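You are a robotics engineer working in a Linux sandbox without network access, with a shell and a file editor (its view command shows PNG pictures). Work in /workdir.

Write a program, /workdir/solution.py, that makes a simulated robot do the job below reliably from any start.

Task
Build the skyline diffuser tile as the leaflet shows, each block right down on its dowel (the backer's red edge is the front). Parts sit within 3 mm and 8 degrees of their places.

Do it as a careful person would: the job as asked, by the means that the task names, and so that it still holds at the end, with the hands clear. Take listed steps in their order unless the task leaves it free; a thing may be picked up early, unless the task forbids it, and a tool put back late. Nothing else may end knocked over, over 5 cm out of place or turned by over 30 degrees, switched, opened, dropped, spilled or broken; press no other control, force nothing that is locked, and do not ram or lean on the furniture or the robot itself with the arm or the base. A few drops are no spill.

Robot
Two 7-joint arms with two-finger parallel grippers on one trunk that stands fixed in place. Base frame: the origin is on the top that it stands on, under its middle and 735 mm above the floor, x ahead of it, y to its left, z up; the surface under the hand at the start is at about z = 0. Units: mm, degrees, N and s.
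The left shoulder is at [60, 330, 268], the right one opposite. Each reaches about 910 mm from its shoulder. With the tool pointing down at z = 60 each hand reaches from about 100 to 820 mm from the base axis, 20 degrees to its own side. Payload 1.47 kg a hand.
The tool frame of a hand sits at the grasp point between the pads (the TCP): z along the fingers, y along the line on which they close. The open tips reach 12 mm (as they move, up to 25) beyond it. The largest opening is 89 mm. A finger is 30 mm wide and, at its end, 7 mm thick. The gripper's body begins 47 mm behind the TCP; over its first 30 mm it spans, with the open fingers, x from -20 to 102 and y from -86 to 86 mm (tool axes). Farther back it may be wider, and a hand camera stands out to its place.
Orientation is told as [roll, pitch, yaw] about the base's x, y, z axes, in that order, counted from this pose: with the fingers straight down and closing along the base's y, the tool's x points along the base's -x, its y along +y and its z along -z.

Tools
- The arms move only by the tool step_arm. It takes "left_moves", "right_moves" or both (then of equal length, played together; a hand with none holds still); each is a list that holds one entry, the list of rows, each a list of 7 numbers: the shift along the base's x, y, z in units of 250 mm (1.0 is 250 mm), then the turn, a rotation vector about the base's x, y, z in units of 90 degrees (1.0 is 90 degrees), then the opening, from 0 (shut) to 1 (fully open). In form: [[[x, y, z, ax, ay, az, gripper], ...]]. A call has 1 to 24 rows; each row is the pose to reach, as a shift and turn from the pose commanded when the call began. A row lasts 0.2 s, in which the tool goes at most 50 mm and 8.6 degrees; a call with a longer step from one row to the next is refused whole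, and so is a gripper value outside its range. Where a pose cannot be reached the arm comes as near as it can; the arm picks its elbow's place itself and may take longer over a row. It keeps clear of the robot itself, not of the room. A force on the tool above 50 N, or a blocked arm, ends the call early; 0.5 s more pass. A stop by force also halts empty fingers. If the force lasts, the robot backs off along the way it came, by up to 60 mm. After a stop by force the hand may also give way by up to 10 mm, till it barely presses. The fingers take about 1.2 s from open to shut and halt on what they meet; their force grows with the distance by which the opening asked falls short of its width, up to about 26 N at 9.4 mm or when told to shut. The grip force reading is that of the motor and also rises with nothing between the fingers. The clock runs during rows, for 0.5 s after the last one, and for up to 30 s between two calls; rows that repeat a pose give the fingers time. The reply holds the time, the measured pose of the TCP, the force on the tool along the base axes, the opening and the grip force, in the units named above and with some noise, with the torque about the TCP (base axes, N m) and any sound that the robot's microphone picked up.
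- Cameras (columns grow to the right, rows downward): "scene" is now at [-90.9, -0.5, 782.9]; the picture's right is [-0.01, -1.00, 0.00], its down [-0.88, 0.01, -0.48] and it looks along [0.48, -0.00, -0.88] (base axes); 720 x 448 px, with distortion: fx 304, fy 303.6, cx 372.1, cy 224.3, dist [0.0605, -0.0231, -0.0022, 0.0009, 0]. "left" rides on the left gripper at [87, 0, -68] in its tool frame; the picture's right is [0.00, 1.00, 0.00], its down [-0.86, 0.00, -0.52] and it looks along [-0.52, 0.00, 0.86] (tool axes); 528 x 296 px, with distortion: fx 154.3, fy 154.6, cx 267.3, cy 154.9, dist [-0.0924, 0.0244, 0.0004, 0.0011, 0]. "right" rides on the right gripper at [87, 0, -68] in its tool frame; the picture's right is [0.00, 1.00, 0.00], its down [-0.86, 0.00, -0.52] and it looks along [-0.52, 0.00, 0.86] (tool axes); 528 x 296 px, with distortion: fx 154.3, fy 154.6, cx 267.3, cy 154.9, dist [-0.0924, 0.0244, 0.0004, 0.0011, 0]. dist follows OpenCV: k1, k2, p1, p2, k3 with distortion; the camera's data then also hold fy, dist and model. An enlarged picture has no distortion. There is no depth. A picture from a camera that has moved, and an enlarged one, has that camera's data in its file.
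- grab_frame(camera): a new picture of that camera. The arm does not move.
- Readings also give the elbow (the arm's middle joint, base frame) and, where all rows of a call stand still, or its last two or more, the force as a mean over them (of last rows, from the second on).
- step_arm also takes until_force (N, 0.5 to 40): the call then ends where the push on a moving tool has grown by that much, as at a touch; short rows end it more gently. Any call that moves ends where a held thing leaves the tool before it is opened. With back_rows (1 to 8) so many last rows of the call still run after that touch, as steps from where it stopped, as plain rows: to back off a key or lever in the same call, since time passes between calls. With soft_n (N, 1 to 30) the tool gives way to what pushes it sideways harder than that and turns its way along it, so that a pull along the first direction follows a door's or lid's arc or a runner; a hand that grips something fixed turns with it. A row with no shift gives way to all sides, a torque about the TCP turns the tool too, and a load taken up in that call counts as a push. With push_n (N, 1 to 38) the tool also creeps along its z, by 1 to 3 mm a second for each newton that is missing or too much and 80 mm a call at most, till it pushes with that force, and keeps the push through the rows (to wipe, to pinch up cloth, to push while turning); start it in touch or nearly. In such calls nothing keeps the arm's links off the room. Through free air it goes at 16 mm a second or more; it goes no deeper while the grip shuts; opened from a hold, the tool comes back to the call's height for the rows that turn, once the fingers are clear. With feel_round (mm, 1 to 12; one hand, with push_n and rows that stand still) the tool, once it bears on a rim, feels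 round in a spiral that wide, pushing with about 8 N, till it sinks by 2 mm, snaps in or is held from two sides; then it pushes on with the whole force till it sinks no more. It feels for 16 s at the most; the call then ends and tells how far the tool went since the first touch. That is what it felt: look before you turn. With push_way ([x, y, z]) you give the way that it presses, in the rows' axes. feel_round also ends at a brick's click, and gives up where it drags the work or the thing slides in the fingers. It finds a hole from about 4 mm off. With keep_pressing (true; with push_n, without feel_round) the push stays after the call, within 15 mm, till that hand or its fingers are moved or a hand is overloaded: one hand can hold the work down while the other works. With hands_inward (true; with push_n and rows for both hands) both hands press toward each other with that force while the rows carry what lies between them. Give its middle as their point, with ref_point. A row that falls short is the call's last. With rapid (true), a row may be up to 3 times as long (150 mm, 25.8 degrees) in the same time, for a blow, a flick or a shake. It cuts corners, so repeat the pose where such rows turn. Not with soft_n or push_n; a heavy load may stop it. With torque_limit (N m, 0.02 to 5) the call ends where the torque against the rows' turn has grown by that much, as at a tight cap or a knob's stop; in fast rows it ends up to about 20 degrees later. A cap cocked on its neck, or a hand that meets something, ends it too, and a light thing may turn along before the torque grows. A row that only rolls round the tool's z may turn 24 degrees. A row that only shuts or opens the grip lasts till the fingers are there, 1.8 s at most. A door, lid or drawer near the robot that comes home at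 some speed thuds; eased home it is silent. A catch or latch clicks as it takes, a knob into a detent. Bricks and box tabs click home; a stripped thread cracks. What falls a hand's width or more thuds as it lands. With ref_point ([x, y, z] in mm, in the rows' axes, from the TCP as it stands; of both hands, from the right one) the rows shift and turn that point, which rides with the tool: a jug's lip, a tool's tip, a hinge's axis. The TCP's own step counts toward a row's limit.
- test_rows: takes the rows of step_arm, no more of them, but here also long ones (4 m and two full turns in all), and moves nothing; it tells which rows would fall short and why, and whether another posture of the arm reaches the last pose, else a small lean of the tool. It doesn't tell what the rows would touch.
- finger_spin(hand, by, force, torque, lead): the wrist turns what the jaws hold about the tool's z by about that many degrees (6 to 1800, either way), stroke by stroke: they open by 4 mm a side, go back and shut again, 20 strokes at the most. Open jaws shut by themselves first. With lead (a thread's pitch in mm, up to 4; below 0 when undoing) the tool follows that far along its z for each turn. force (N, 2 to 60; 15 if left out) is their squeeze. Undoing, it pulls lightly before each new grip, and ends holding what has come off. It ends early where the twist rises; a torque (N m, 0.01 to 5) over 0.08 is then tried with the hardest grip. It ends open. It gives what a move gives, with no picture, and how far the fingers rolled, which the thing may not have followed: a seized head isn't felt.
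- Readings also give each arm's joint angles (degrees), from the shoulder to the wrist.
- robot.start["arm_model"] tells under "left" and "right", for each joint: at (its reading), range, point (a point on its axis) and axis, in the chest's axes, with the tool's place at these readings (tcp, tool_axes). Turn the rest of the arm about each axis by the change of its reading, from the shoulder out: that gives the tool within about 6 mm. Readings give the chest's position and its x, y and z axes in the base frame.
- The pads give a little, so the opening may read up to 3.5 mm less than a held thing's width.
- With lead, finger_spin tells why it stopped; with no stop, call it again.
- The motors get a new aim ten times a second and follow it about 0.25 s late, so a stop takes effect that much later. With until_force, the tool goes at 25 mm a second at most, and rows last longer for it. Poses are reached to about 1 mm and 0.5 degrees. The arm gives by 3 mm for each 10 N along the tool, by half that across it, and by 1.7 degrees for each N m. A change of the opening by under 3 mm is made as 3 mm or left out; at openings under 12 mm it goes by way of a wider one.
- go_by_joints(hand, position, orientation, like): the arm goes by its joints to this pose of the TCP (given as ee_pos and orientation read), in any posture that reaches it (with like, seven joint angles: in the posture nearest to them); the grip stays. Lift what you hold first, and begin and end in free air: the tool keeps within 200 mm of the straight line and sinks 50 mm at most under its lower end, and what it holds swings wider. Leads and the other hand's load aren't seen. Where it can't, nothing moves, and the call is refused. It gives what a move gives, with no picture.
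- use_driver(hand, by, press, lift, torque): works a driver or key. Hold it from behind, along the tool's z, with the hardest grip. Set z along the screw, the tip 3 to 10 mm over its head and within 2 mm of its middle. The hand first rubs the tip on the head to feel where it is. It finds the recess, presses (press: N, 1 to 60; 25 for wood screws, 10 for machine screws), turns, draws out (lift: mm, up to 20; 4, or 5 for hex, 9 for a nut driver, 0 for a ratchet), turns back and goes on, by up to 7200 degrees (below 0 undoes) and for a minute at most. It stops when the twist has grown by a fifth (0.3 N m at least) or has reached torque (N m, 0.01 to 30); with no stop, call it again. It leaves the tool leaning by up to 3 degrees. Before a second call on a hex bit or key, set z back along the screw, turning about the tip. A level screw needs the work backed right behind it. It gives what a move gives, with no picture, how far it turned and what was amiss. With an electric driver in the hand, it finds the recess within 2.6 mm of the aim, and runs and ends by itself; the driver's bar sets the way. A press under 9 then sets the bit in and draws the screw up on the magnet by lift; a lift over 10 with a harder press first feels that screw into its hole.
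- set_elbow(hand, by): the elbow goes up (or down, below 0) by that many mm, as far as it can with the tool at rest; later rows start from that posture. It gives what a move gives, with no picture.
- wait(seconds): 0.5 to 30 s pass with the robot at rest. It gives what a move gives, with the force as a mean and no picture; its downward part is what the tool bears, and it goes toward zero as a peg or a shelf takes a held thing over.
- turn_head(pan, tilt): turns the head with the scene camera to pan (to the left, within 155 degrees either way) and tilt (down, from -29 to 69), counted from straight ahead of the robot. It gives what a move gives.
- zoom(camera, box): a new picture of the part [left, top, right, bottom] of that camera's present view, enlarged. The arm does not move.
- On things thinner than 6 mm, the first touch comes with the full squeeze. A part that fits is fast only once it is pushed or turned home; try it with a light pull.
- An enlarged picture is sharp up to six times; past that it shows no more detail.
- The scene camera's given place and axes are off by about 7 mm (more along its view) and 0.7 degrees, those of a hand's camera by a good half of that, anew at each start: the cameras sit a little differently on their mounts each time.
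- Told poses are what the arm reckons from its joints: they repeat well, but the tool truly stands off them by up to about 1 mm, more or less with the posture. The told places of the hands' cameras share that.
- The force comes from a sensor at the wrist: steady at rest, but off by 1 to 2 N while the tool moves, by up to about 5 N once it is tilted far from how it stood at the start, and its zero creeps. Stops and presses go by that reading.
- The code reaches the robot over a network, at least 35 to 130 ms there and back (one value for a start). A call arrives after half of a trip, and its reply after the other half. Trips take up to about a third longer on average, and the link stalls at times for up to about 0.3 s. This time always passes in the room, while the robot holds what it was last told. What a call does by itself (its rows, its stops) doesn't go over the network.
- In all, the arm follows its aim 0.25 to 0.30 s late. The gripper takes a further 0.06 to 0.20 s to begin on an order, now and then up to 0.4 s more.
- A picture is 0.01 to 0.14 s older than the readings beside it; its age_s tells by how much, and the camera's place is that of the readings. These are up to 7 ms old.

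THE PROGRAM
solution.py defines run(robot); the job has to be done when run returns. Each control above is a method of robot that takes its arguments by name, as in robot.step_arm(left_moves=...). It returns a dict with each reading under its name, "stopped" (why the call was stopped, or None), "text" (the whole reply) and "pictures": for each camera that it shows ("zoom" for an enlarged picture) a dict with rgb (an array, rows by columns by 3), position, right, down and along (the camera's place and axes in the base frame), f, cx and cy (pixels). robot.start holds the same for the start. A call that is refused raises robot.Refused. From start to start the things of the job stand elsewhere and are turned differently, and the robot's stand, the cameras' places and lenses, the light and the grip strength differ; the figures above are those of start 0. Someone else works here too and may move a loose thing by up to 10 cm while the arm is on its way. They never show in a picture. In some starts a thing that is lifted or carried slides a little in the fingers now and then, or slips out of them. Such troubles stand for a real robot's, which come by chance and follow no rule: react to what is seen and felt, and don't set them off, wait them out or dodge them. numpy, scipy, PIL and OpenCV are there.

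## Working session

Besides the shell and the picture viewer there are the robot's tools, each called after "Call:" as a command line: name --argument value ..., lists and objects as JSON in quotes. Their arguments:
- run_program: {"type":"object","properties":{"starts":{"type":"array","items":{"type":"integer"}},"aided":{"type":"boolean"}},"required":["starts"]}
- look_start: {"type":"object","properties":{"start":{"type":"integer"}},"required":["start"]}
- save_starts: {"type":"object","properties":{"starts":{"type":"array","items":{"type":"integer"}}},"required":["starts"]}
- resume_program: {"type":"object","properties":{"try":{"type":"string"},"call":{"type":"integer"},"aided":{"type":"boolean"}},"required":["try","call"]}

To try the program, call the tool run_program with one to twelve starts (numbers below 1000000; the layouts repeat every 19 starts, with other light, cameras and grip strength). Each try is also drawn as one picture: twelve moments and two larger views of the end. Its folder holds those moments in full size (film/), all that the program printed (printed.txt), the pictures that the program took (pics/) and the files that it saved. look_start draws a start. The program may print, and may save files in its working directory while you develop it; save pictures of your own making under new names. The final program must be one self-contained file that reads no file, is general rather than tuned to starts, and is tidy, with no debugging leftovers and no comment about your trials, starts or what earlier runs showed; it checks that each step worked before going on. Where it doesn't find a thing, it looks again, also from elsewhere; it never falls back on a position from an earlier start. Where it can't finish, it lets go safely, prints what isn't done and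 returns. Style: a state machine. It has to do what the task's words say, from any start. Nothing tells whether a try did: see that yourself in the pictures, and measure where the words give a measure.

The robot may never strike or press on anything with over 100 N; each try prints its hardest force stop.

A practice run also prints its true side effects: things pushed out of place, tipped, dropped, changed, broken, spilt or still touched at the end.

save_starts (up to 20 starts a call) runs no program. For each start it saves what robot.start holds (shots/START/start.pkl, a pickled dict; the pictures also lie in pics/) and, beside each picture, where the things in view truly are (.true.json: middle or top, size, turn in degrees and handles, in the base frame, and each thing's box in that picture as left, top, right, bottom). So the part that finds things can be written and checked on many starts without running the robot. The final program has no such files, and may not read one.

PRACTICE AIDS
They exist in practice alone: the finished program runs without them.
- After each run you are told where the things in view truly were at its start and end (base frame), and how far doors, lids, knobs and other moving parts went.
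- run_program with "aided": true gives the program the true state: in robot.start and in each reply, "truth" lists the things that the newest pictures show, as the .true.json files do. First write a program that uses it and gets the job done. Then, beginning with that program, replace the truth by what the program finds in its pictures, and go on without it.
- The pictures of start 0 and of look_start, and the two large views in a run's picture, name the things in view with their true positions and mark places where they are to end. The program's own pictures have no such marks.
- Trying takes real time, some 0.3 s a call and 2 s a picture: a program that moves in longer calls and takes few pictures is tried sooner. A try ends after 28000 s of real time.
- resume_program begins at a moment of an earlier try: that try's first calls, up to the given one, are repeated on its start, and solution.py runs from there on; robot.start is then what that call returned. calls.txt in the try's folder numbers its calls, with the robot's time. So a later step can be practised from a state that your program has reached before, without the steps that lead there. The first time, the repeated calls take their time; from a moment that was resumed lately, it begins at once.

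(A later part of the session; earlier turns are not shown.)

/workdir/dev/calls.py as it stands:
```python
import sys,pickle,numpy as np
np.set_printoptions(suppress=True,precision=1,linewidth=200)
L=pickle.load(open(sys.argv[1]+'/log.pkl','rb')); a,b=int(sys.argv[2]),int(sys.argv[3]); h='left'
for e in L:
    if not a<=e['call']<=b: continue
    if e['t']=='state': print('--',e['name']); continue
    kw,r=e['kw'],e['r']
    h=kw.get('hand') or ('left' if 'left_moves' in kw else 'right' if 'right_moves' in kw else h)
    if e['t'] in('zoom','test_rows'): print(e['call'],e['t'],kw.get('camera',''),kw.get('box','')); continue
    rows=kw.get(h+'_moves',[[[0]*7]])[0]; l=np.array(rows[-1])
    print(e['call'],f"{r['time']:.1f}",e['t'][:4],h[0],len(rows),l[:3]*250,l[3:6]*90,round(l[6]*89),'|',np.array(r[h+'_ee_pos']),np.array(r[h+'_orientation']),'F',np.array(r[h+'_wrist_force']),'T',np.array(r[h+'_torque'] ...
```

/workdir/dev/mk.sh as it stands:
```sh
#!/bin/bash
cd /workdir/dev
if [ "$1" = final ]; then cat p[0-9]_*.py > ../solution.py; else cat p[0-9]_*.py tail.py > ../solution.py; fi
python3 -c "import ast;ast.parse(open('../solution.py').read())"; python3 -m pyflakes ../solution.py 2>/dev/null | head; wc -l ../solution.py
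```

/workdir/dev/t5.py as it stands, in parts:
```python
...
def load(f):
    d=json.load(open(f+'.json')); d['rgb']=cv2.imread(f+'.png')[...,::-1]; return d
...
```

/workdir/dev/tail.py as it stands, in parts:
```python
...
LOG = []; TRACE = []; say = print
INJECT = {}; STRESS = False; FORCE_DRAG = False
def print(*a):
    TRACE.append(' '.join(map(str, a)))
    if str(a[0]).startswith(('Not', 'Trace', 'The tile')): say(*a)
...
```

```bash
cd /workdir/dev && grep -v -E "seat->REL" ../runs/023_start160/trace.txt | awk '($1>=280 && $1<=410) || $1!~/^[0-9]/' | cut -c1-300; python3 calls.py ../runs/023_start160 316 338 160 | cut -c1-330
```

```text
   STOP step_arm stopped in row 6 (left hand): the held thing left the tool; the commanded pose is now the measured one
280 t523 cpu0.2 aim->SEAT held [ 0.6 -0.1  0.1] [0. 0. 0.] ['tile[0.2 0.5] 0.17 s0.81']
284 t535 cpu0.5 choose->APPROACH right k3 [ 386.9 -375.6   50.8] up1.0 tilt0 g0.0 c2.2 -> (0, 2) 
287 t543 cpu0.3 approach->GRIP right k3 [ 387.  -375.1   50.8] up1.0 tilt0 g0.0 c2.2 -> (0, 2) miss[0, 0, 0, 0] 
   STOP step_arm stopped in row 11 (right hand): the held thing left the tool; the commanded pose is now the measured one
294 t554 cpu0.0 carry->LOST  
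296 t558 cpu0.0 lost->CHOOSE  
296 t558 cpu0.0 choose->SEARCH right k3 [ 387.  -375.1   50.8] up1.0 tilt0 g0.0 c2.2 -> (0, 2) 
304 t570 cpu4.7 search->CHOOSE  miss[0, 0, 0, 0] 
304 t570 cpu0.1 choose->APPROACH right k3 [ 390.3 -248.3   50.8] up1.0 tilt0 g0.0 c1.3 -> (0, 2) 
306 t577 cpu0.4 approach->CHOOSE right k3 [ 390.3 -248.3   50.8] up1.0 tilt0 g0.0 c1.3 -> (0, 2) miss[0, 0, 0, 0] 
306 t577 cpu0.1 choose->APPROACH right k3 [ 390.5 -248.4   50.8] up1.0 tilt0 g0.0 c1.3 -> (0, 2) 
308 t584 cpu0.3 approach->GRIP right k3 [ 390.1 -248.4   50.8] up1.0 tilt0 g0.0 c1.3 -> (0, 2) miss[0, 0, 0, 0] 
318 t598 cpu0.2 aim->SEAT held [ 1.7 -0.1 -0.2] [0.  0.2 0. ] ['tile[0.1 0.7] 0.32 s0.86']
322 t610 cpu0.1 choose->APPROACH left k3 [471.2 264.4  50.8] up1.0 tilt0 g0.0 c1.1 -> (1, 0) 
326 t620 cpu0.6 approach->GRIP left k3 [470.8 264.6  50.8] up1.0 tilt0 g0.0 c1.1 -> (1, 0) miss[0, 0, 0, 0] 
   STOP step_arm stopped in row 2 (left hand): the force on the tool passed its limit at 50 N (the readings are from after the stop); the commanded pose is now the measured one
333 t630 cpu0.0 carry->REROUTE  
333 t630 cpu0.0 reroute->CARRY left k3 [470.8 264.6  50.8] up1.0 tilt0 g0.0 c1.1 -> [495.  234.9  50.8] 
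335 t633 cpu0.0 carry->LOST  
337 t636 cpu0.0 lost->CHOOSE  
337 t636 cpu0.0 choose->SEARCH left k3 [470.8 264.6  50.8] up1.0 tilt0 g0.0 c1.1 -> [495.  234.9  50.8] 
348 t662 cpu9.2 search->CHOOSE  miss[0, 0, 0, 0] ['fallen k3 n4 [532.9 248.2  19.1] ax[ 1.  -0.3 -0. ]']
348 t662 cpu0.0 choose->APPROACH left k3 [453.4 345.1  50.8] up1.0 tilt0 g0.0 c1.9 -> (1, 0) 
350 t664 cpu0.4 approach->GRIP left k3 [454.  345.9  50.8] up1.0 tilt0 g0.0 c1.9 -> (1, 0) miss[0, 0, 0, 0] 
360 t678 cpu0.2 aim->SEAT held [-0.3  0.1  0.1] [-0.   0.3 -0. ] ['tile[ 0.1 -0.9] 0.42 s0.89']
364 t690 cpu1.2 choose->APPROACH left k3 [533.1 248.6  19.1] up-0.0 tilt0 g0.4 c6.8 -> [470.  259.9  19.1] 
367 t695 cpu0.5 approach->GRIP left k3 [532.8 247.5  19.1] up-0.0 tilt0 g0.4 c6.7 -> [470.  259.9  19.1] miss[0, 0, 0, 0] 
376 t707 cpu0.2 aim->SET_DOWN held [ 1.  -0.1 -1.1] [-0.  -0.3 -0. ] 
377 t710 cpu0.0 set_down->RELEASE off [0.3 0.2 1.3] 
379 t713 cpu0.4 choose->APPROACH left k3 [470.  259.9  19.1] up0.0 tilt30 g0.5 c27.5 -> [545.  234.9  50.8] 
382 t716 cpu0.5 approach->GRIP left k3 [471.2 259.8  19.1] up0.0 tilt30 g0.5 c27.6 -> [545.  234.9  50.8] miss[0, 0, 0, 0] 
391 t732 cpu0.2 aim->SET_DOWN held [ 0.3 -0.  -0.7] [ 0.1 -0.5 -0. ] 
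392 t737 cpu0.0 set_down->RELEASE off [-0.  -0.6 -1. ] 
394 t740 cpu0.1 choose->APPROACH left k3 [545.  234.9  50.8] up1.0 tilt0 g0.0 c1.7 -> (3, 1) 
398 t750 cpu0.5 approach->CHOOSE left k3 [545.  234.9  50.8] up1.0 tilt0 g0.0 c1.7 -> (3, 1) miss[0, 0, 0, 0] 
398 t750 cpu0.1 choose->APPROACH left k3 [546.1 234.7  50.8] up1.0 tilt0 g0.0 c4.0 -> (3, 1) 
400 t757 cpu0.6 approach->GRIP left k3 [546.  234.4  50.8] up1.0 tilt0 g0.0 c4.0 -> (3, 1) miss[0, 0, 0, 0] 
410 t773 cpu0.2 aim->SEAT held [ 0.2 -0.   0.1] [-0.   0.2  0. ] ['tile[ 0.6 -0.7] 0.53 s0.82']
The tile is built: all sixteen blocks are down on their dowels.
316 596.7 step r 2 [ 0.   0.  -4.8] [0. 0. 0.] 0 | [396. -18. 206.] [ 0.  -0.3 83.7] F [0.3 0.  0. ] T [-10.  40.  10.] w 38.0  
317 zoom right [209, 82, 326, 248]
318 597.9 step r 2 [ 0.2  1.2 -3. ] [0. 0. 0.] 0 | [396.1 -17.  202.6] [ 0.1 -0.2 83.7] F [ 0.2  0.  -0.2] T [-10.  30.   0.] w 38.0  
-- seat
319 603.3 step r 24 [  0.    0.  -56.2] [0. 0. 0.] 0 | [396.1 -17.  146.4] [ 0.1 -0.2 83.7] F [ 0.2 -0.1 -0.1] T [  0.  20. -10.] w 38.0  
320 606.9 step r 15 [  0.    0.  -34.2] [0. 0. 0.] 0 | [395.5 -16.8 117.4] [ 0.1 -0.2 83.7] F [0.  0.2 1.1] T [-50.  70. -20.] w 38.0 stopped in row 15 (right hand): the force on the tool changed by as much as was asked; the commanded pose now lies on the row's line, as far along as the tool g 
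-- release
321 608.3 step r 2 [0. 0. 0.] [0. 0. 0.] 45 | [395.5 -16.7 117.3] [ 0.1 -0.2 83.7] F [0.2 0.1 0.6] T [-10.  30. -10.] w 45.2  
322 610.3 step r 7 [ 0.  0. 35.] [0. 0. 0.] 45 | [395.9 -16.4 152.1] [ 0.  -0.2 83.7] F [ 0.1 -0.1  0.4] T [  0.  20. -10.] w 45.2  
-- choose
-- approach
323 612.2 step r 6 [  0.    0.  147.9] [0. 0. 0.] 45 | [396.1 -16.8 300.5] [ 0.  -0.2 83.7] F [0.2 0.  0.4] T [-10.  20. -10.] w 45.2  
324 618.3 go_b r 1 [0 0 0] [0 0 0] 0 | [ 380.2 -330.4  540.3] [  0.2   0.  -45.1] F [0.2 0.  0.4] T [-10.  40. -10.] w 45.2  
325 620.0 go_b l 1 [0 0 0] [0 0 0] 0 | [471.2 264.2 299.6] [ 0.2 -0.2 84.6] F [0.7 0.3 0.4] T [-50.  90.  10.] w 44.8  
326 zoom left [201, 47, 322, 160]
-- grip
327 test_rows  
328 622.7 step l 7 [  -0.4    0.2 -153.9] [0.  0.  0.3] 52 | [470.6 264.  146.3] [-0.1 -0.2 85.1] F [0.5 0.4 0.4] T [-70.  60.  10.] w 52.0  
329 625.5 step l 11 [  0.   0. -41.] [0. 0. 0.] 52 | [470.4 264.4 104.9] [-0.1 -0.2 85.1] F [0.3 0.6 0.5] T [-90.  30.  20.] w 52.0  
330 zoom left [197, 112, 334, 254]
331 627.5 step l 2 [0. 0. 0.] [0. 0. 0.] 0 | [470.5 264.5 105. ] [-0.1 -0.2 85.1] F [0.4 0.5 0.8] T [-90.  40.  20.] w 38.0  
-- carry
332 628.9 step l 4 [ 0.  0. 10.] [0. 0. 0.] 0 | [471.  264.5 115.7] [-0.2 -0.2 85.1] F [ 0.6  0.4 -0.3] T [-60.  70.   0.] w 38.0  
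333 629.8 step l 13 [-105.3 -199.7   94.9] [ 0.2 -0.  -1.3] 0 | [470.4 264.8 124.8] [-0.1 -0.4 85.1] F [0.9 0.7 0.3] T [-110.  120.   20.] w 38.0 stopped in row 2 (left hand): the force on the tool passed its limit at 50 N (the readings are from after the stop); the commanded pose is now the measured one 
-- reroute
-- carry
334 631.2 step l 4 [ 0.  0. 10.] [0. 0. 0.] 0 | [470.3 264.7 134.6] [-0.3  0.  85.1] F [0.9 0.1 0.1] T [-10. 120.   0.] w 0.0  
335 632.6 step l 4 [ 24.6 -31.4   5. ] [-0.2  0.1  4.9] 0 | [495.2 232.9 139.4] [ 0.2  0.  90. ] F [0.5 0.6 0.6] T [-100.   70.   10.] w 0.0  
-- lost
336 634.2 step l 2 [0. 0. 0.] [0. 0. 0.] 45 | [495.2 233.1 139.5] [ 0.1  0.1 90. ] F [0.7 0.6 0.6] T [-90.  90.  20.] w 44.8  
337 636.2 step l 7 [ 0.  0. 35.] [0. 0. 0.] 45 | [495.  233.2 174.8] [ 0.1  0.1 90. ] F [ 0.3 -0.1  0.2] T [20. 30. 10.] w 44.8  
-- choose
-- search
338 638.1 step l 6 [  0.    0.  125.2] [0. 0. 0.] 45 | [494.7 233.2 299.6] [ 0.1  0.1 90. ] F [0.8 0.1 0.4] T [-10. 100.  10.] w 44.8  
```

```bash
cd /workdir/dev && grep -v -E "aim->|seat->REL|approach->GRIP" ../runs/023_start159/trace.txt | awk '($1>=150 && $1<=400) || $1!~/^[0-9]/' | cut -c1-300
```

```text
153 t261 cpu0.4 choose->APPROACH left k1 [ 192.7 -222.9   25.4] up1.0 tilt0 g0.0 c5.3 -> (2, 2) 
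   STOP step_arm stopped in row 10 (left hand): the held thing left the tool; the commanded pose is now the measured one
164 t284 cpu0.0 carry->LOST  
166 t288 cpu0.0 lost->CHOOSE  
166 t288 cpu0.0 choose->SEARCH left k1 [ 192.9 -222.3   25.4] up1.0 tilt0 g0.0 c5.2 -> (2, 2) 
178 t312 cpu6.3 search->CHOOSE  miss[0, 0, 0, 0] ['fallen k1 n4 [ 255.5 -160.2   19.1] ax[0. 1. 0.]', 'FLIPPED']
178 t312 cpu3.2 choose->APPROACH right k1 [ 255.5 -160.2   19.1] up-0.0 tilt0 g0.4 c3.9 -> [ 245.  -164.4   19.1] 
191 t337 cpu0.0 set_down->RELEASE off [0.5 0.2 0.1] 
193 t340 cpu0.8 choose->APPROACH left k1 [ 245.  -164.4   19.1] up0.0 tilt30 g0.4 c24.1 -> [ 245.  -164.4   25.4] 
208 t372 cpu0.0 set_down->RELEASE off [-0.1 -0.4 -0.3] 
210 t375 cpu0.2 choose->APPROACH right k1 [ 245.  -164.4   25.4] up1.0 tilt0 g0.0 c3.8 -> (2, 2) 
   STOP step_arm stopped in row 5 (right hand): the held thing left the tool; the commanded pose is now the measured one
221 t394 cpu0.0 carry->LOST  
223 t398 cpu0.0 lost->CHOOSE  
223 t398 cpu0.0 choose->SEARCH right k1 [ 245.4 -164.9   25.4] up1.0 tilt0 g0.0 c3.8 -> (2, 2) 
236 t428 cpu8.9 search->CHOOSE  miss[0, 0, 0, 0] ['fallen k1 n4 [ 196.9 -203.7   19.1] ax[ 0.6  0.8 -0. ]', 'FLIPPED']
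236 t428 cpu5.6 choose->APPROACH left k1 [ 196.9 -203.7   19.1] up-0.0 tilt0 g0.4 c7.7 -> [ 245.  -164.4   19.1] 
249 t461 cpu0.0 set_down->RELEASE off [0.8 0.6 0.2] 
251 t464 cpu1.4 choose->APPROACH left k1 [ 245.  -164.4   19.1] up0.0 tilt45 g1.3 c20.2 -> [145.  -89.4  25.4] 
265 t493 cpu0.0 set_down->RELEASE off [0.8 0.6 0.7] 
267 t496 cpu0.1 choose->APPROACH right k1 [145.  -89.4  25.4] up1.0 tilt0 g0.0 c3.5 -> (2, 2) 
285 t529 cpu0.9 choose->APPROACH left k2 [417.  255.6  38.1] up1.0 tilt0 g0.0 c1.0 -> (0, 0) 
303 t560 cpu0.8 choose->APPROACH left k2 [369.4 343.2  38.1] up1.0 tilt0 g0.0 c1.8 -> (2, 1) 
320 t590 cpu0.7 choose->APPROACH right k2 [ 298.4 -237.5   38.1] up1.0 tilt0 g0.0 c3.2 -> (3, 3) 
352 t643 cpu0.8 choose->APPROACH right k2 [ 236.2 -301.1   38.1] up1.0 tilt15 g0.2 c7.2 -> (1, 2) 
369 t675 cpu0.9 choose->APPROACH right k3 [ 412.3 -237.7   50.8] up1.0 tilt0 g0.0 c1.1 -> (2, 3) 
386 t706 cpu0.8 choose->APPROACH right k3 [ 397.3 -305.9   50.8] up1.0 tilt0 g0.0 c2.1 -> (0, 2) 
The tile is built: all sixteen blocks are down on their dowels.
```

```bash
cd /workdir/dev && python3 - <<'E'
import pickle,numpy as np
L=pickle.load(open('../runs/023_start160/log.pkl','rb'))
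for e in L:
    if e['t']!='state' and 326<=e['call']<=337 and e['r'].get('truth'):
        print(e['call'],e['t'],[(t['name'][:5],np.round(t['centre']).tolist(),t['tilt']) for t in e['r']['truth'] if t['centre'][1]>120])
        if e['call'] in (333,334): print('   ',e['r']['text'][:900].replace('\n',' | '))
        if e['call']==333: print(np.round(np.array(e['kw']['left_moves'][0])[:,:3]*250))
E
python3 calls.py ../runs/023_start159 325 352 100 | cut -c1-250; grep -E "^3[345][0-9] " ../runs/023_start159/trace.txt | cut -c1-600
```

```text
326 zoom [('four-', [472.0, 265.0, 51.0], 0), ('four-', [454.0, 345.0, 51.0], 0)]
327 test_rows [('four-', [472.0, 265.0, 51.0], 0), ('four-', [454.0, 345.0, 51.0], 0)]
328 step_arm [('four-', [472.0, 265.0, 51.0], 0), ('four-', [454.0, 345.0, 51.0], 0)]
329 step_arm [('four-', [472.0, 265.0, 51.0], 0), ('four-', [454.0, 345.0, 51.0], 0)]
330 zoom [('four-', [472.0, 265.0, 51.0], 0), ('four-', [454.0, 345.0, 51.0], 0)]
331 step_arm [('four-', [471.0, 265.0, 51.0], 1), ('four-', [454.0, 345.0, 51.0], 0)]
332 step_arm [('four-', [472.0, 265.0, 62.0], 1), ('four-', [454.0, 345.0, 51.0], 0)]
333 step_arm [('four-', [535.0, 247.0, 20.0], 89), ('four-', [454.0, 345.0, 51.0], 0)]
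    time: 629.8 | left_ee_pos: [470.4, 264.8, 124.8] | left_orientation: [-0.1, -0.4, 85.1] | left_wrist_force: [0.9, 0.7, 0.3] | left_torque: [-0.11, 0.12, 0.02] | left_gripper_width: 38.0 | left_gripper_force: 0.1 | left_joint angles: [6.9, -1.5, 2.3, 137.2, -0.5, 44.2, -85.4] | left_elbow: [104.1, 323.0, 562.2] | right_ee_pos: [380.3, -330.2, 540.2] | right_orientation: [0.2, 0.0, -45.1] | right_wrist_force: [0.3, -0.1, 0.4] | right_torque: [0.01, 0.05, 0.0] | right_gripper_width: 45.2 | right_gripper_force: 0.1 | right_joint angles: [0.9, -15.6, -0.7, 79.0, -0.1, 116.4, -134.7] | right_elbow: [32.0, -331.1, 564.1] | left joints allow a turn about the tool's z of: [90.0, -260.0] | chest position: [-0.0, 0.0, 268.2] | chest axes: [[1.0, 0.0001, 0.0], [-0.0001, 1.0, 0.0], [0.0, 0.0, 1.0]] | head pan, tilt: [-3.3, 62.8] | stops so far: 1, the hardest at 50 N | stopped in row 2 (left hand): the force on the tool passed its limit at 50 
[[   0.    0.   24.]
 [   0.    0.   47.]
 [   0.    0.   71.]
 [   0.    0.   95.]
 [ -13.  -25.   95.]
 [ -26.  -50.   95.]
 [ -40.  -75.   95.]
 [ -53. -100.   95.]
 [ -66. -125.   95.]
 [ -79. -150.   95.]
 [ -92. -175.   95.]
 [-105. -200.   95.]
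 [-105. -200.   95.]]
334 step_arm [('four-', [534.0, 248.0, 19.0], 90), ('four-', [454.0, 345.0, 51.0], 0)]
    time: 631.2 | left_ee_pos: [470.3, 264.7, 134.6] | left_orientation: [-0.3, 0.0, 85.1] | left_wrist_force: [0.9, 0.1, 0.1] | left_torque: [-0.01, 0.12, 0.0] | left_gripper_width: 0.0 | left_gripper_force: 18.2 | left_joint angles: [6.9, -2.8, 2.2, 136.9, 0.2, 45.6, -86.0] | left_elbow: [97.1, 322.9, 563.0] | right_ee_pos: [380.3, -330.2, 540.2] | right_orientation: [0.2, 0.0, -45.1] | right_wrist_force: [0.2, -0.1, 0.3] | right_torque: [0.01, 0.04, 0.0] | right_gripper_width: 45.2 | right_gripper_force: 0.0 | right_joint angles: [0.9, -15.6, -0.7, 79.0, -0.1, 116.4, -134.7] | right_elbow: [32.0, -331.1, 564.1] | left joints allow a turn about the tool's z of: [90.0, -260.0] | chest position: [-0.0, 0.0, 268.2] | chest axes: [[1.0, 0.0, 0.0], [0.0, 1.0, 0.0], [0.0, 0.0, 1.0]] | head pan, tilt: [-3.3, 62.8] | stops so far: 1, the hardest at 50 N
335 step_arm [('four-', [534.0, 248.0, 19.0], 90), ('four-', [454.0, 345.0, 51.0], 0)]
336 step_arm [('four-', [534.0, 248.0, 19.0], 90), ('four-', [454.0, 345.0, 51.0], 0)]
337 step_arm [('four-', [534.0, 248.0, 19.0], 90), ('four-', [454.0, 345.0, 51.0], 0)]
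325 test_rows  
326 600.6 step r 7 [   1.     0.2 -153.9] [0.  0.  0.1] 52 | [ 299.3 -237.7  146. ] [  0.    0.2 -72.4] F [0.  0.7 0. ] T [-90. -10.   0.] w 52.0  
327 604.4 step r 16 [  0.    0.  -66.4] [0. 0. 0.] 52 | [ 299.3 -237.3   79.7] [  0.    0.2 -72.4] F [-0.1  0.8  0.1] T [-100.  -10.    0.] w 52.0  
328 zoom right [198, 118, 334, 252]
329 606.1 step r 2 [0. 0. 0.] [0. 0. 0.] 0 | [ 299.3 -237.4   79.8] [  0.1   0.2 -72.4] F [-0.2  0.8  0.3] T [-80. -30.  10.] w 38.0  
-- carry
330 607.5 step r 4 [ 0.  0. 10.] [0. 0. 0.] 0 | [ 299.4 -237.3   89.8] [  0.1   0.2 -72.5] F [ 0.1  0.3 -1. ] T [-30.  20.   0.] w 38.0  
331 610.3 step r 11 [-25.2 196.8  69.1] [  0.2   0.  -24. ] 0 | [274.1 -39.4 158.4] [  0.    0.1 -96.3] F [ 0.5  0.6 -0.5] T [-70.  60.   0.] w 38.0  
-- aim
332 611.3 step r 2 [ 0.   0.  -4.2] [0. 0. 0.] 0 | [274.4 -39.9 154.6] [  0.    0.1 -96.3] F [ 0.3  0.5 -0.3] T [-50.  40.   0.] w 38.0  
333 zoom right [207, 86, 325, 247]
334 612.5 step r 2 [ 0.  -0.2 -3. ] [0. 0. 0.] 0 | [274.3 -40.5 151.6] [  0.    0.1 -96.3] F [ 0.1  0.5 -0.3] T [-60.  10. -10.] w 38.0  
-- seat
335 615.9 step r 24 [  0.    0.  -57.5] [0. 0. 0.] 0 | [274.3 -40.3 121.2] [  0.    0.1 -96.3] F [ 0.5  0.2 -0.9] T [-20.  70. -10.] w 38.0 stopped in row 14 (right hand): the force on the tool changed by as much as was asked; the commanded 
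336 618.1 step r 8 [0. 0. 0.] [0. 0. 0.] 0 | [274.5 -40.7  96.5] [  0.    0.  -96.2] F [-3.5 -4.5 11.9] T [-110.  100.   20.] w 38.0  
337 619.1 step r 5 [ 0.   0.  -9.9] [0. 0. 0.] 0 | [274.3 -40.7  96.5] [  0.    0.1 -96.2] F [-0.5 -0.4  0.7] T [-10.  20.   0.] w 38.0 stopped in row 2 (right hand): the force on the tool changed by as much as was asked; the commanded  
338 621.3 step r 8 [0. 0. 0.] [0. 0. 0.] 0 | [274.3 -40.8  96.3] [  0.    0.3 -96.3] F [ 0.2 -1.6 15.7] T [-80.   0.  70.] w 38.0  
339 622.5 step r 3 [ 0.  0. 13.] [0. 0. 0.] 0 | [273.4 -42.  102. ] [ -0.1   0.3 -96.3] F [ 1.4  3.2 -0.7] T [ 190. -140.  -10.] w 38.0  
340 623.4 step r 2 [1.6 0.7 0. ] [-0.1 -0.1 -0.1] 0 | [273.8 -41.9 102. ] [ -0.4   0.2 -96.2] F [ 0.3  3.  -0.9] T [150.   0. -10.] w 38.0  
341 625.2 step r 8 [  0.    0.  -15.4] [0. 0. 0.] 0 | [273.6 -42.   96.6] [ -0.2   0.2 -96.3] F [0.6 3.7 0. ] T [180.  60.   0.] w 38.0 stopped in row 5 (right hand): the force on the tool changed by as much as was asked; the commanded  
342 627.4 step r 8 [0. 0. 0.] [0. 0. 0.] 0 | [273.6 -41.5  96.1] [ -0.2  -0.4 -96.3] F [-1.  -0.3 16.5] T [ 40.   0. -30.] w 38.0  
343 628.6 step r 3 [ 0.  0. 13.] [0. 0. 0.] 0 | [272.7 -42.3 101.1] [ -0.1  -0.4 -96.3] F [ 3.9  3.6 -1.8] T [ 190. -260.  -10.] w 38.0  
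344 629.6 step r 2 [1.7 0.4 0. ] [ 0.6 -0.2 -0.1] 0 | [273.  -42.8 101.1] [ -0.3  -0.1 -96.3] F [ 0.2  3.2 -0.8] T [230. -10.   0.] w 38.0  
345 631.2 step r 7 [  0.    0.  -14.5] [0. 0. 0.] 0 | [273.1 -42.8  96.4] [ -0.2  -0.2 -96.4] F [0.9 1.  0.6] T [  0.   0. -20.] w 38.0 stopped in row 4 (right hand): the force on the tool changed by as much as was asked; the commanded  
346 633.4 step r 8 [0. 0. 0.] [0. 0. 0.] 0 | [273.4 -41.5  95.9] [ -0.3  -0.3 -96.3] F [-0.9 -0.4 16.2] T [-120.  -30.  -10.] w 38.0  
347 634.5 step r 3 [ 0.  0. 13.] [0. 0. 0.] 0 | [273.  -42.2 101.1] [ -0.1  -0.1 -96.3] F [ 3.8  3.9 -2.2] T [ 190. -240.    0.] w 38.0  
348 635.5 step r 2 [0.5 0.4 0. ] [ 0.3 -0.1 -0.1] 0 | [273.2 -42.2 101.2] [ -0.2  -0.2 -96.8] F [ 2.6  2.8 -1.7] T [ 140. -170.    0.] w 38.0  
349 636.8 step r 7 [  0.    0.  -14.5] [0. 0. 0.] 0 | [272.7 -42.6  98.3] [  0.    0.2 -96.8] F [ 2.4  2.5 -2. ] T [  70. -220.  -10.] w 38.0 stopped in row 3 (right hand): the force on the tool changed by as much as was asked; the commanded  
350 639.0 step r 8 [0. 0. 0.] [0. 0. 0.] 0 | [273.7 -41.6  95.5] [ -0.4  -0.3 -96.7] F [-1.   0.1 15.9] T [-20. -20. 100.] w 38.0  
-- release
351 640.8 step r 2 [0. 0. 0.] [0. 0. 0.] 45 | [273.6 -41.7  95.5] [ -0.4  -0.3 -96.8] F [-0.1  0.4 -0.2] T [-50. -30. -10.] w 44.9  
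352 642.8 step r 7 [ 0.  0. 35.] [0. 0. 0.] 45 | [271.3 -44.8 122.5] [ -0.8  -0.8 -96.7] F [ 0.   0.4 -0.2] T [-40.   0. -10.] w 44.9  
-- choose
-- approach
334 t612 cpu0.2 aim->SEAT held [0.9 0.1 0.1] [-0.  -0.1 -0. ] ['tile[ 0.4 -0.4] -0.22 s0.92']
350 t639 cpu0.0 seat->RELEASE off [-0.6 -0.9  3.9] ['[ 0.   0.4 29.6]>[0.2 0.  4.9] c[14.8 13.1]', '[0.  0.  4.9]>[ 0.  -0.1  4.7] c[-2.4  1.7]', '[-0.7 -1.3  5. ]>[-0.7 -0.8  4.5] c[11.3 10.7]', '[-1.2 -2.1  4.8]>[-0.9 -0.8  4.3] c[11.1 -0.6]', '[-1.6 -1.9  6.7]>[-0.6 -0.9  3.9] c[3.4 5.3]']
352 t643 cpu0.8 choose->APPROACH right k2 [ 236.2 -301.1   38.1] up1.0 tilt15 g0.2 c7.2 -> (1, 2) 
355 t647 cpu0.3 approach->GRIP right k2 [ 235.7 -301.    38.1] up1.0 tilt15 g0.2 c7.2 -> (1, 2) miss[0, 0, 0, 0] 
```

```bash
cd /workdir/dev && python3 - <<'E'
import pickle,numpy as np
L=pickle.load(open('../runs/023_start159/log.pkl','rb'))
for e in L:
    if e['t']!='state' and 328<=e['call']<=353 and e['r'].get('truth'):
        r=e['r']; t=min((t for t in r['truth'] if 'three' in t['name']),key=lambda t:np.hypot(*(np.array(t['centre'])-r['right_ee_pos'])[:2]))
        print(e['call'],e['t'],t['centre'],t['tilt'],'tcp-block',round(r['right_ee_pos'][2]-t['centre'][2],1),r['right_gripper_force'])
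E
```

```text
Traceback (most recent call last):
  File "<stdin>", line 5, in <module>
  File "<stdin>", line 5, in <lambda>
KeyError: 'right_ee_pos'
```

```bash
cd /workdir/dev && python3 - <<'E'
import pickle,numpy as np
L=pickle.load(open('../runs/023_start159/log.pkl','rb'))
for e in L:
    if e['t']=='step_arm' and 328<=e['call']<=353 and e['r'].get('truth'):
        r=e['r']; t=min((t for t in r['truth'] if 'three' in t['name']),key=lambda t:np.hypot(*(np.array(t['centre'])-r['right_ee_pos'])[:2]))
        print(e['call'],e['t'],t['centre'],t['tilt'],'tcp-block',round(r['right_ee_pos'][2]-t['centre'][2],1),r['right_gripper_force'])
E
```

```text
329 step_arm [299.0, -237.0, 38.0] 0 tcp-block 41.8 27.4
330 step_arm [299.0, -237.0, 49.0] 0 tcp-block 40.8 27.5
331 step_arm [274.0, -39.0, 117.0] 0 tcp-block 41.4 27.0
332 step_arm [274.0, -40.0, 113.0] 0 tcp-block 41.6 27.1
334 step_arm [274.0, -40.0, 110.0] 0 tcp-block 41.6 27.4
335 step_arm [274.0, -40.0, 75.0] 0 tcp-block 46.2 27.0
336 step_arm [275.0, -41.0, 50.0] 0 tcp-block 46.5 27.4
337 step_arm [274.0, -41.0, 50.0] 0 tcp-block 46.5 27.0
338 step_arm [275.0, -41.0, 50.0] 0 tcp-block 46.3 27.4
339 step_arm [273.0, -42.0, 56.0] 0 tcp-block 46.0 27.6
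340 step_arm [274.0, -42.0, 56.0] 0 tcp-block 46.0 27.3
341 step_arm [274.0, -42.0, 50.0] 0 tcp-block 46.6 27.2
342 step_arm [274.0, -42.0, 50.0] 0 tcp-block 46.1 27.6
343 step_arm [273.0, -42.0, 55.0] 1 tcp-block 46.1 27.7
344 step_arm [273.0, -42.0, 55.0] 1 tcp-block 46.1 27.5
345 step_arm [273.0, -42.0, 51.0] 1 tcp-block 45.4 27.1
346 step_arm [274.0, -42.0, 50.0] 0 tcp-block 45.9 27.3
347 step_arm [273.0, -42.0, 55.0] 1 tcp-block 46.1 27.3
348 step_arm [273.0, -42.0, 56.0] 0 tcp-block 45.2 27.2
349 step_arm [273.0, -42.0, 53.0] 1 tcp-block 45.3 27.6
350 step_arm [274.0, -42.0, 50.0] 0 tcp-block 45.5 27.4
351 step_arm [273.0, -42.0, 50.0] 0 tcp-block 45.5 0.0
352 step_arm [273.0, -42.0, 50.0] 0 tcp-block 72.5 0.0
353 step_arm [273.0, -42.0, 50.0] 0 tcp-block 250.2 0.0
```

```bash
cd /workdir/dev && sed -i 's/STRESS = False/STRESS = True/' tail.py && ./mk.sh
```

```text
1967 ../solution.py
```

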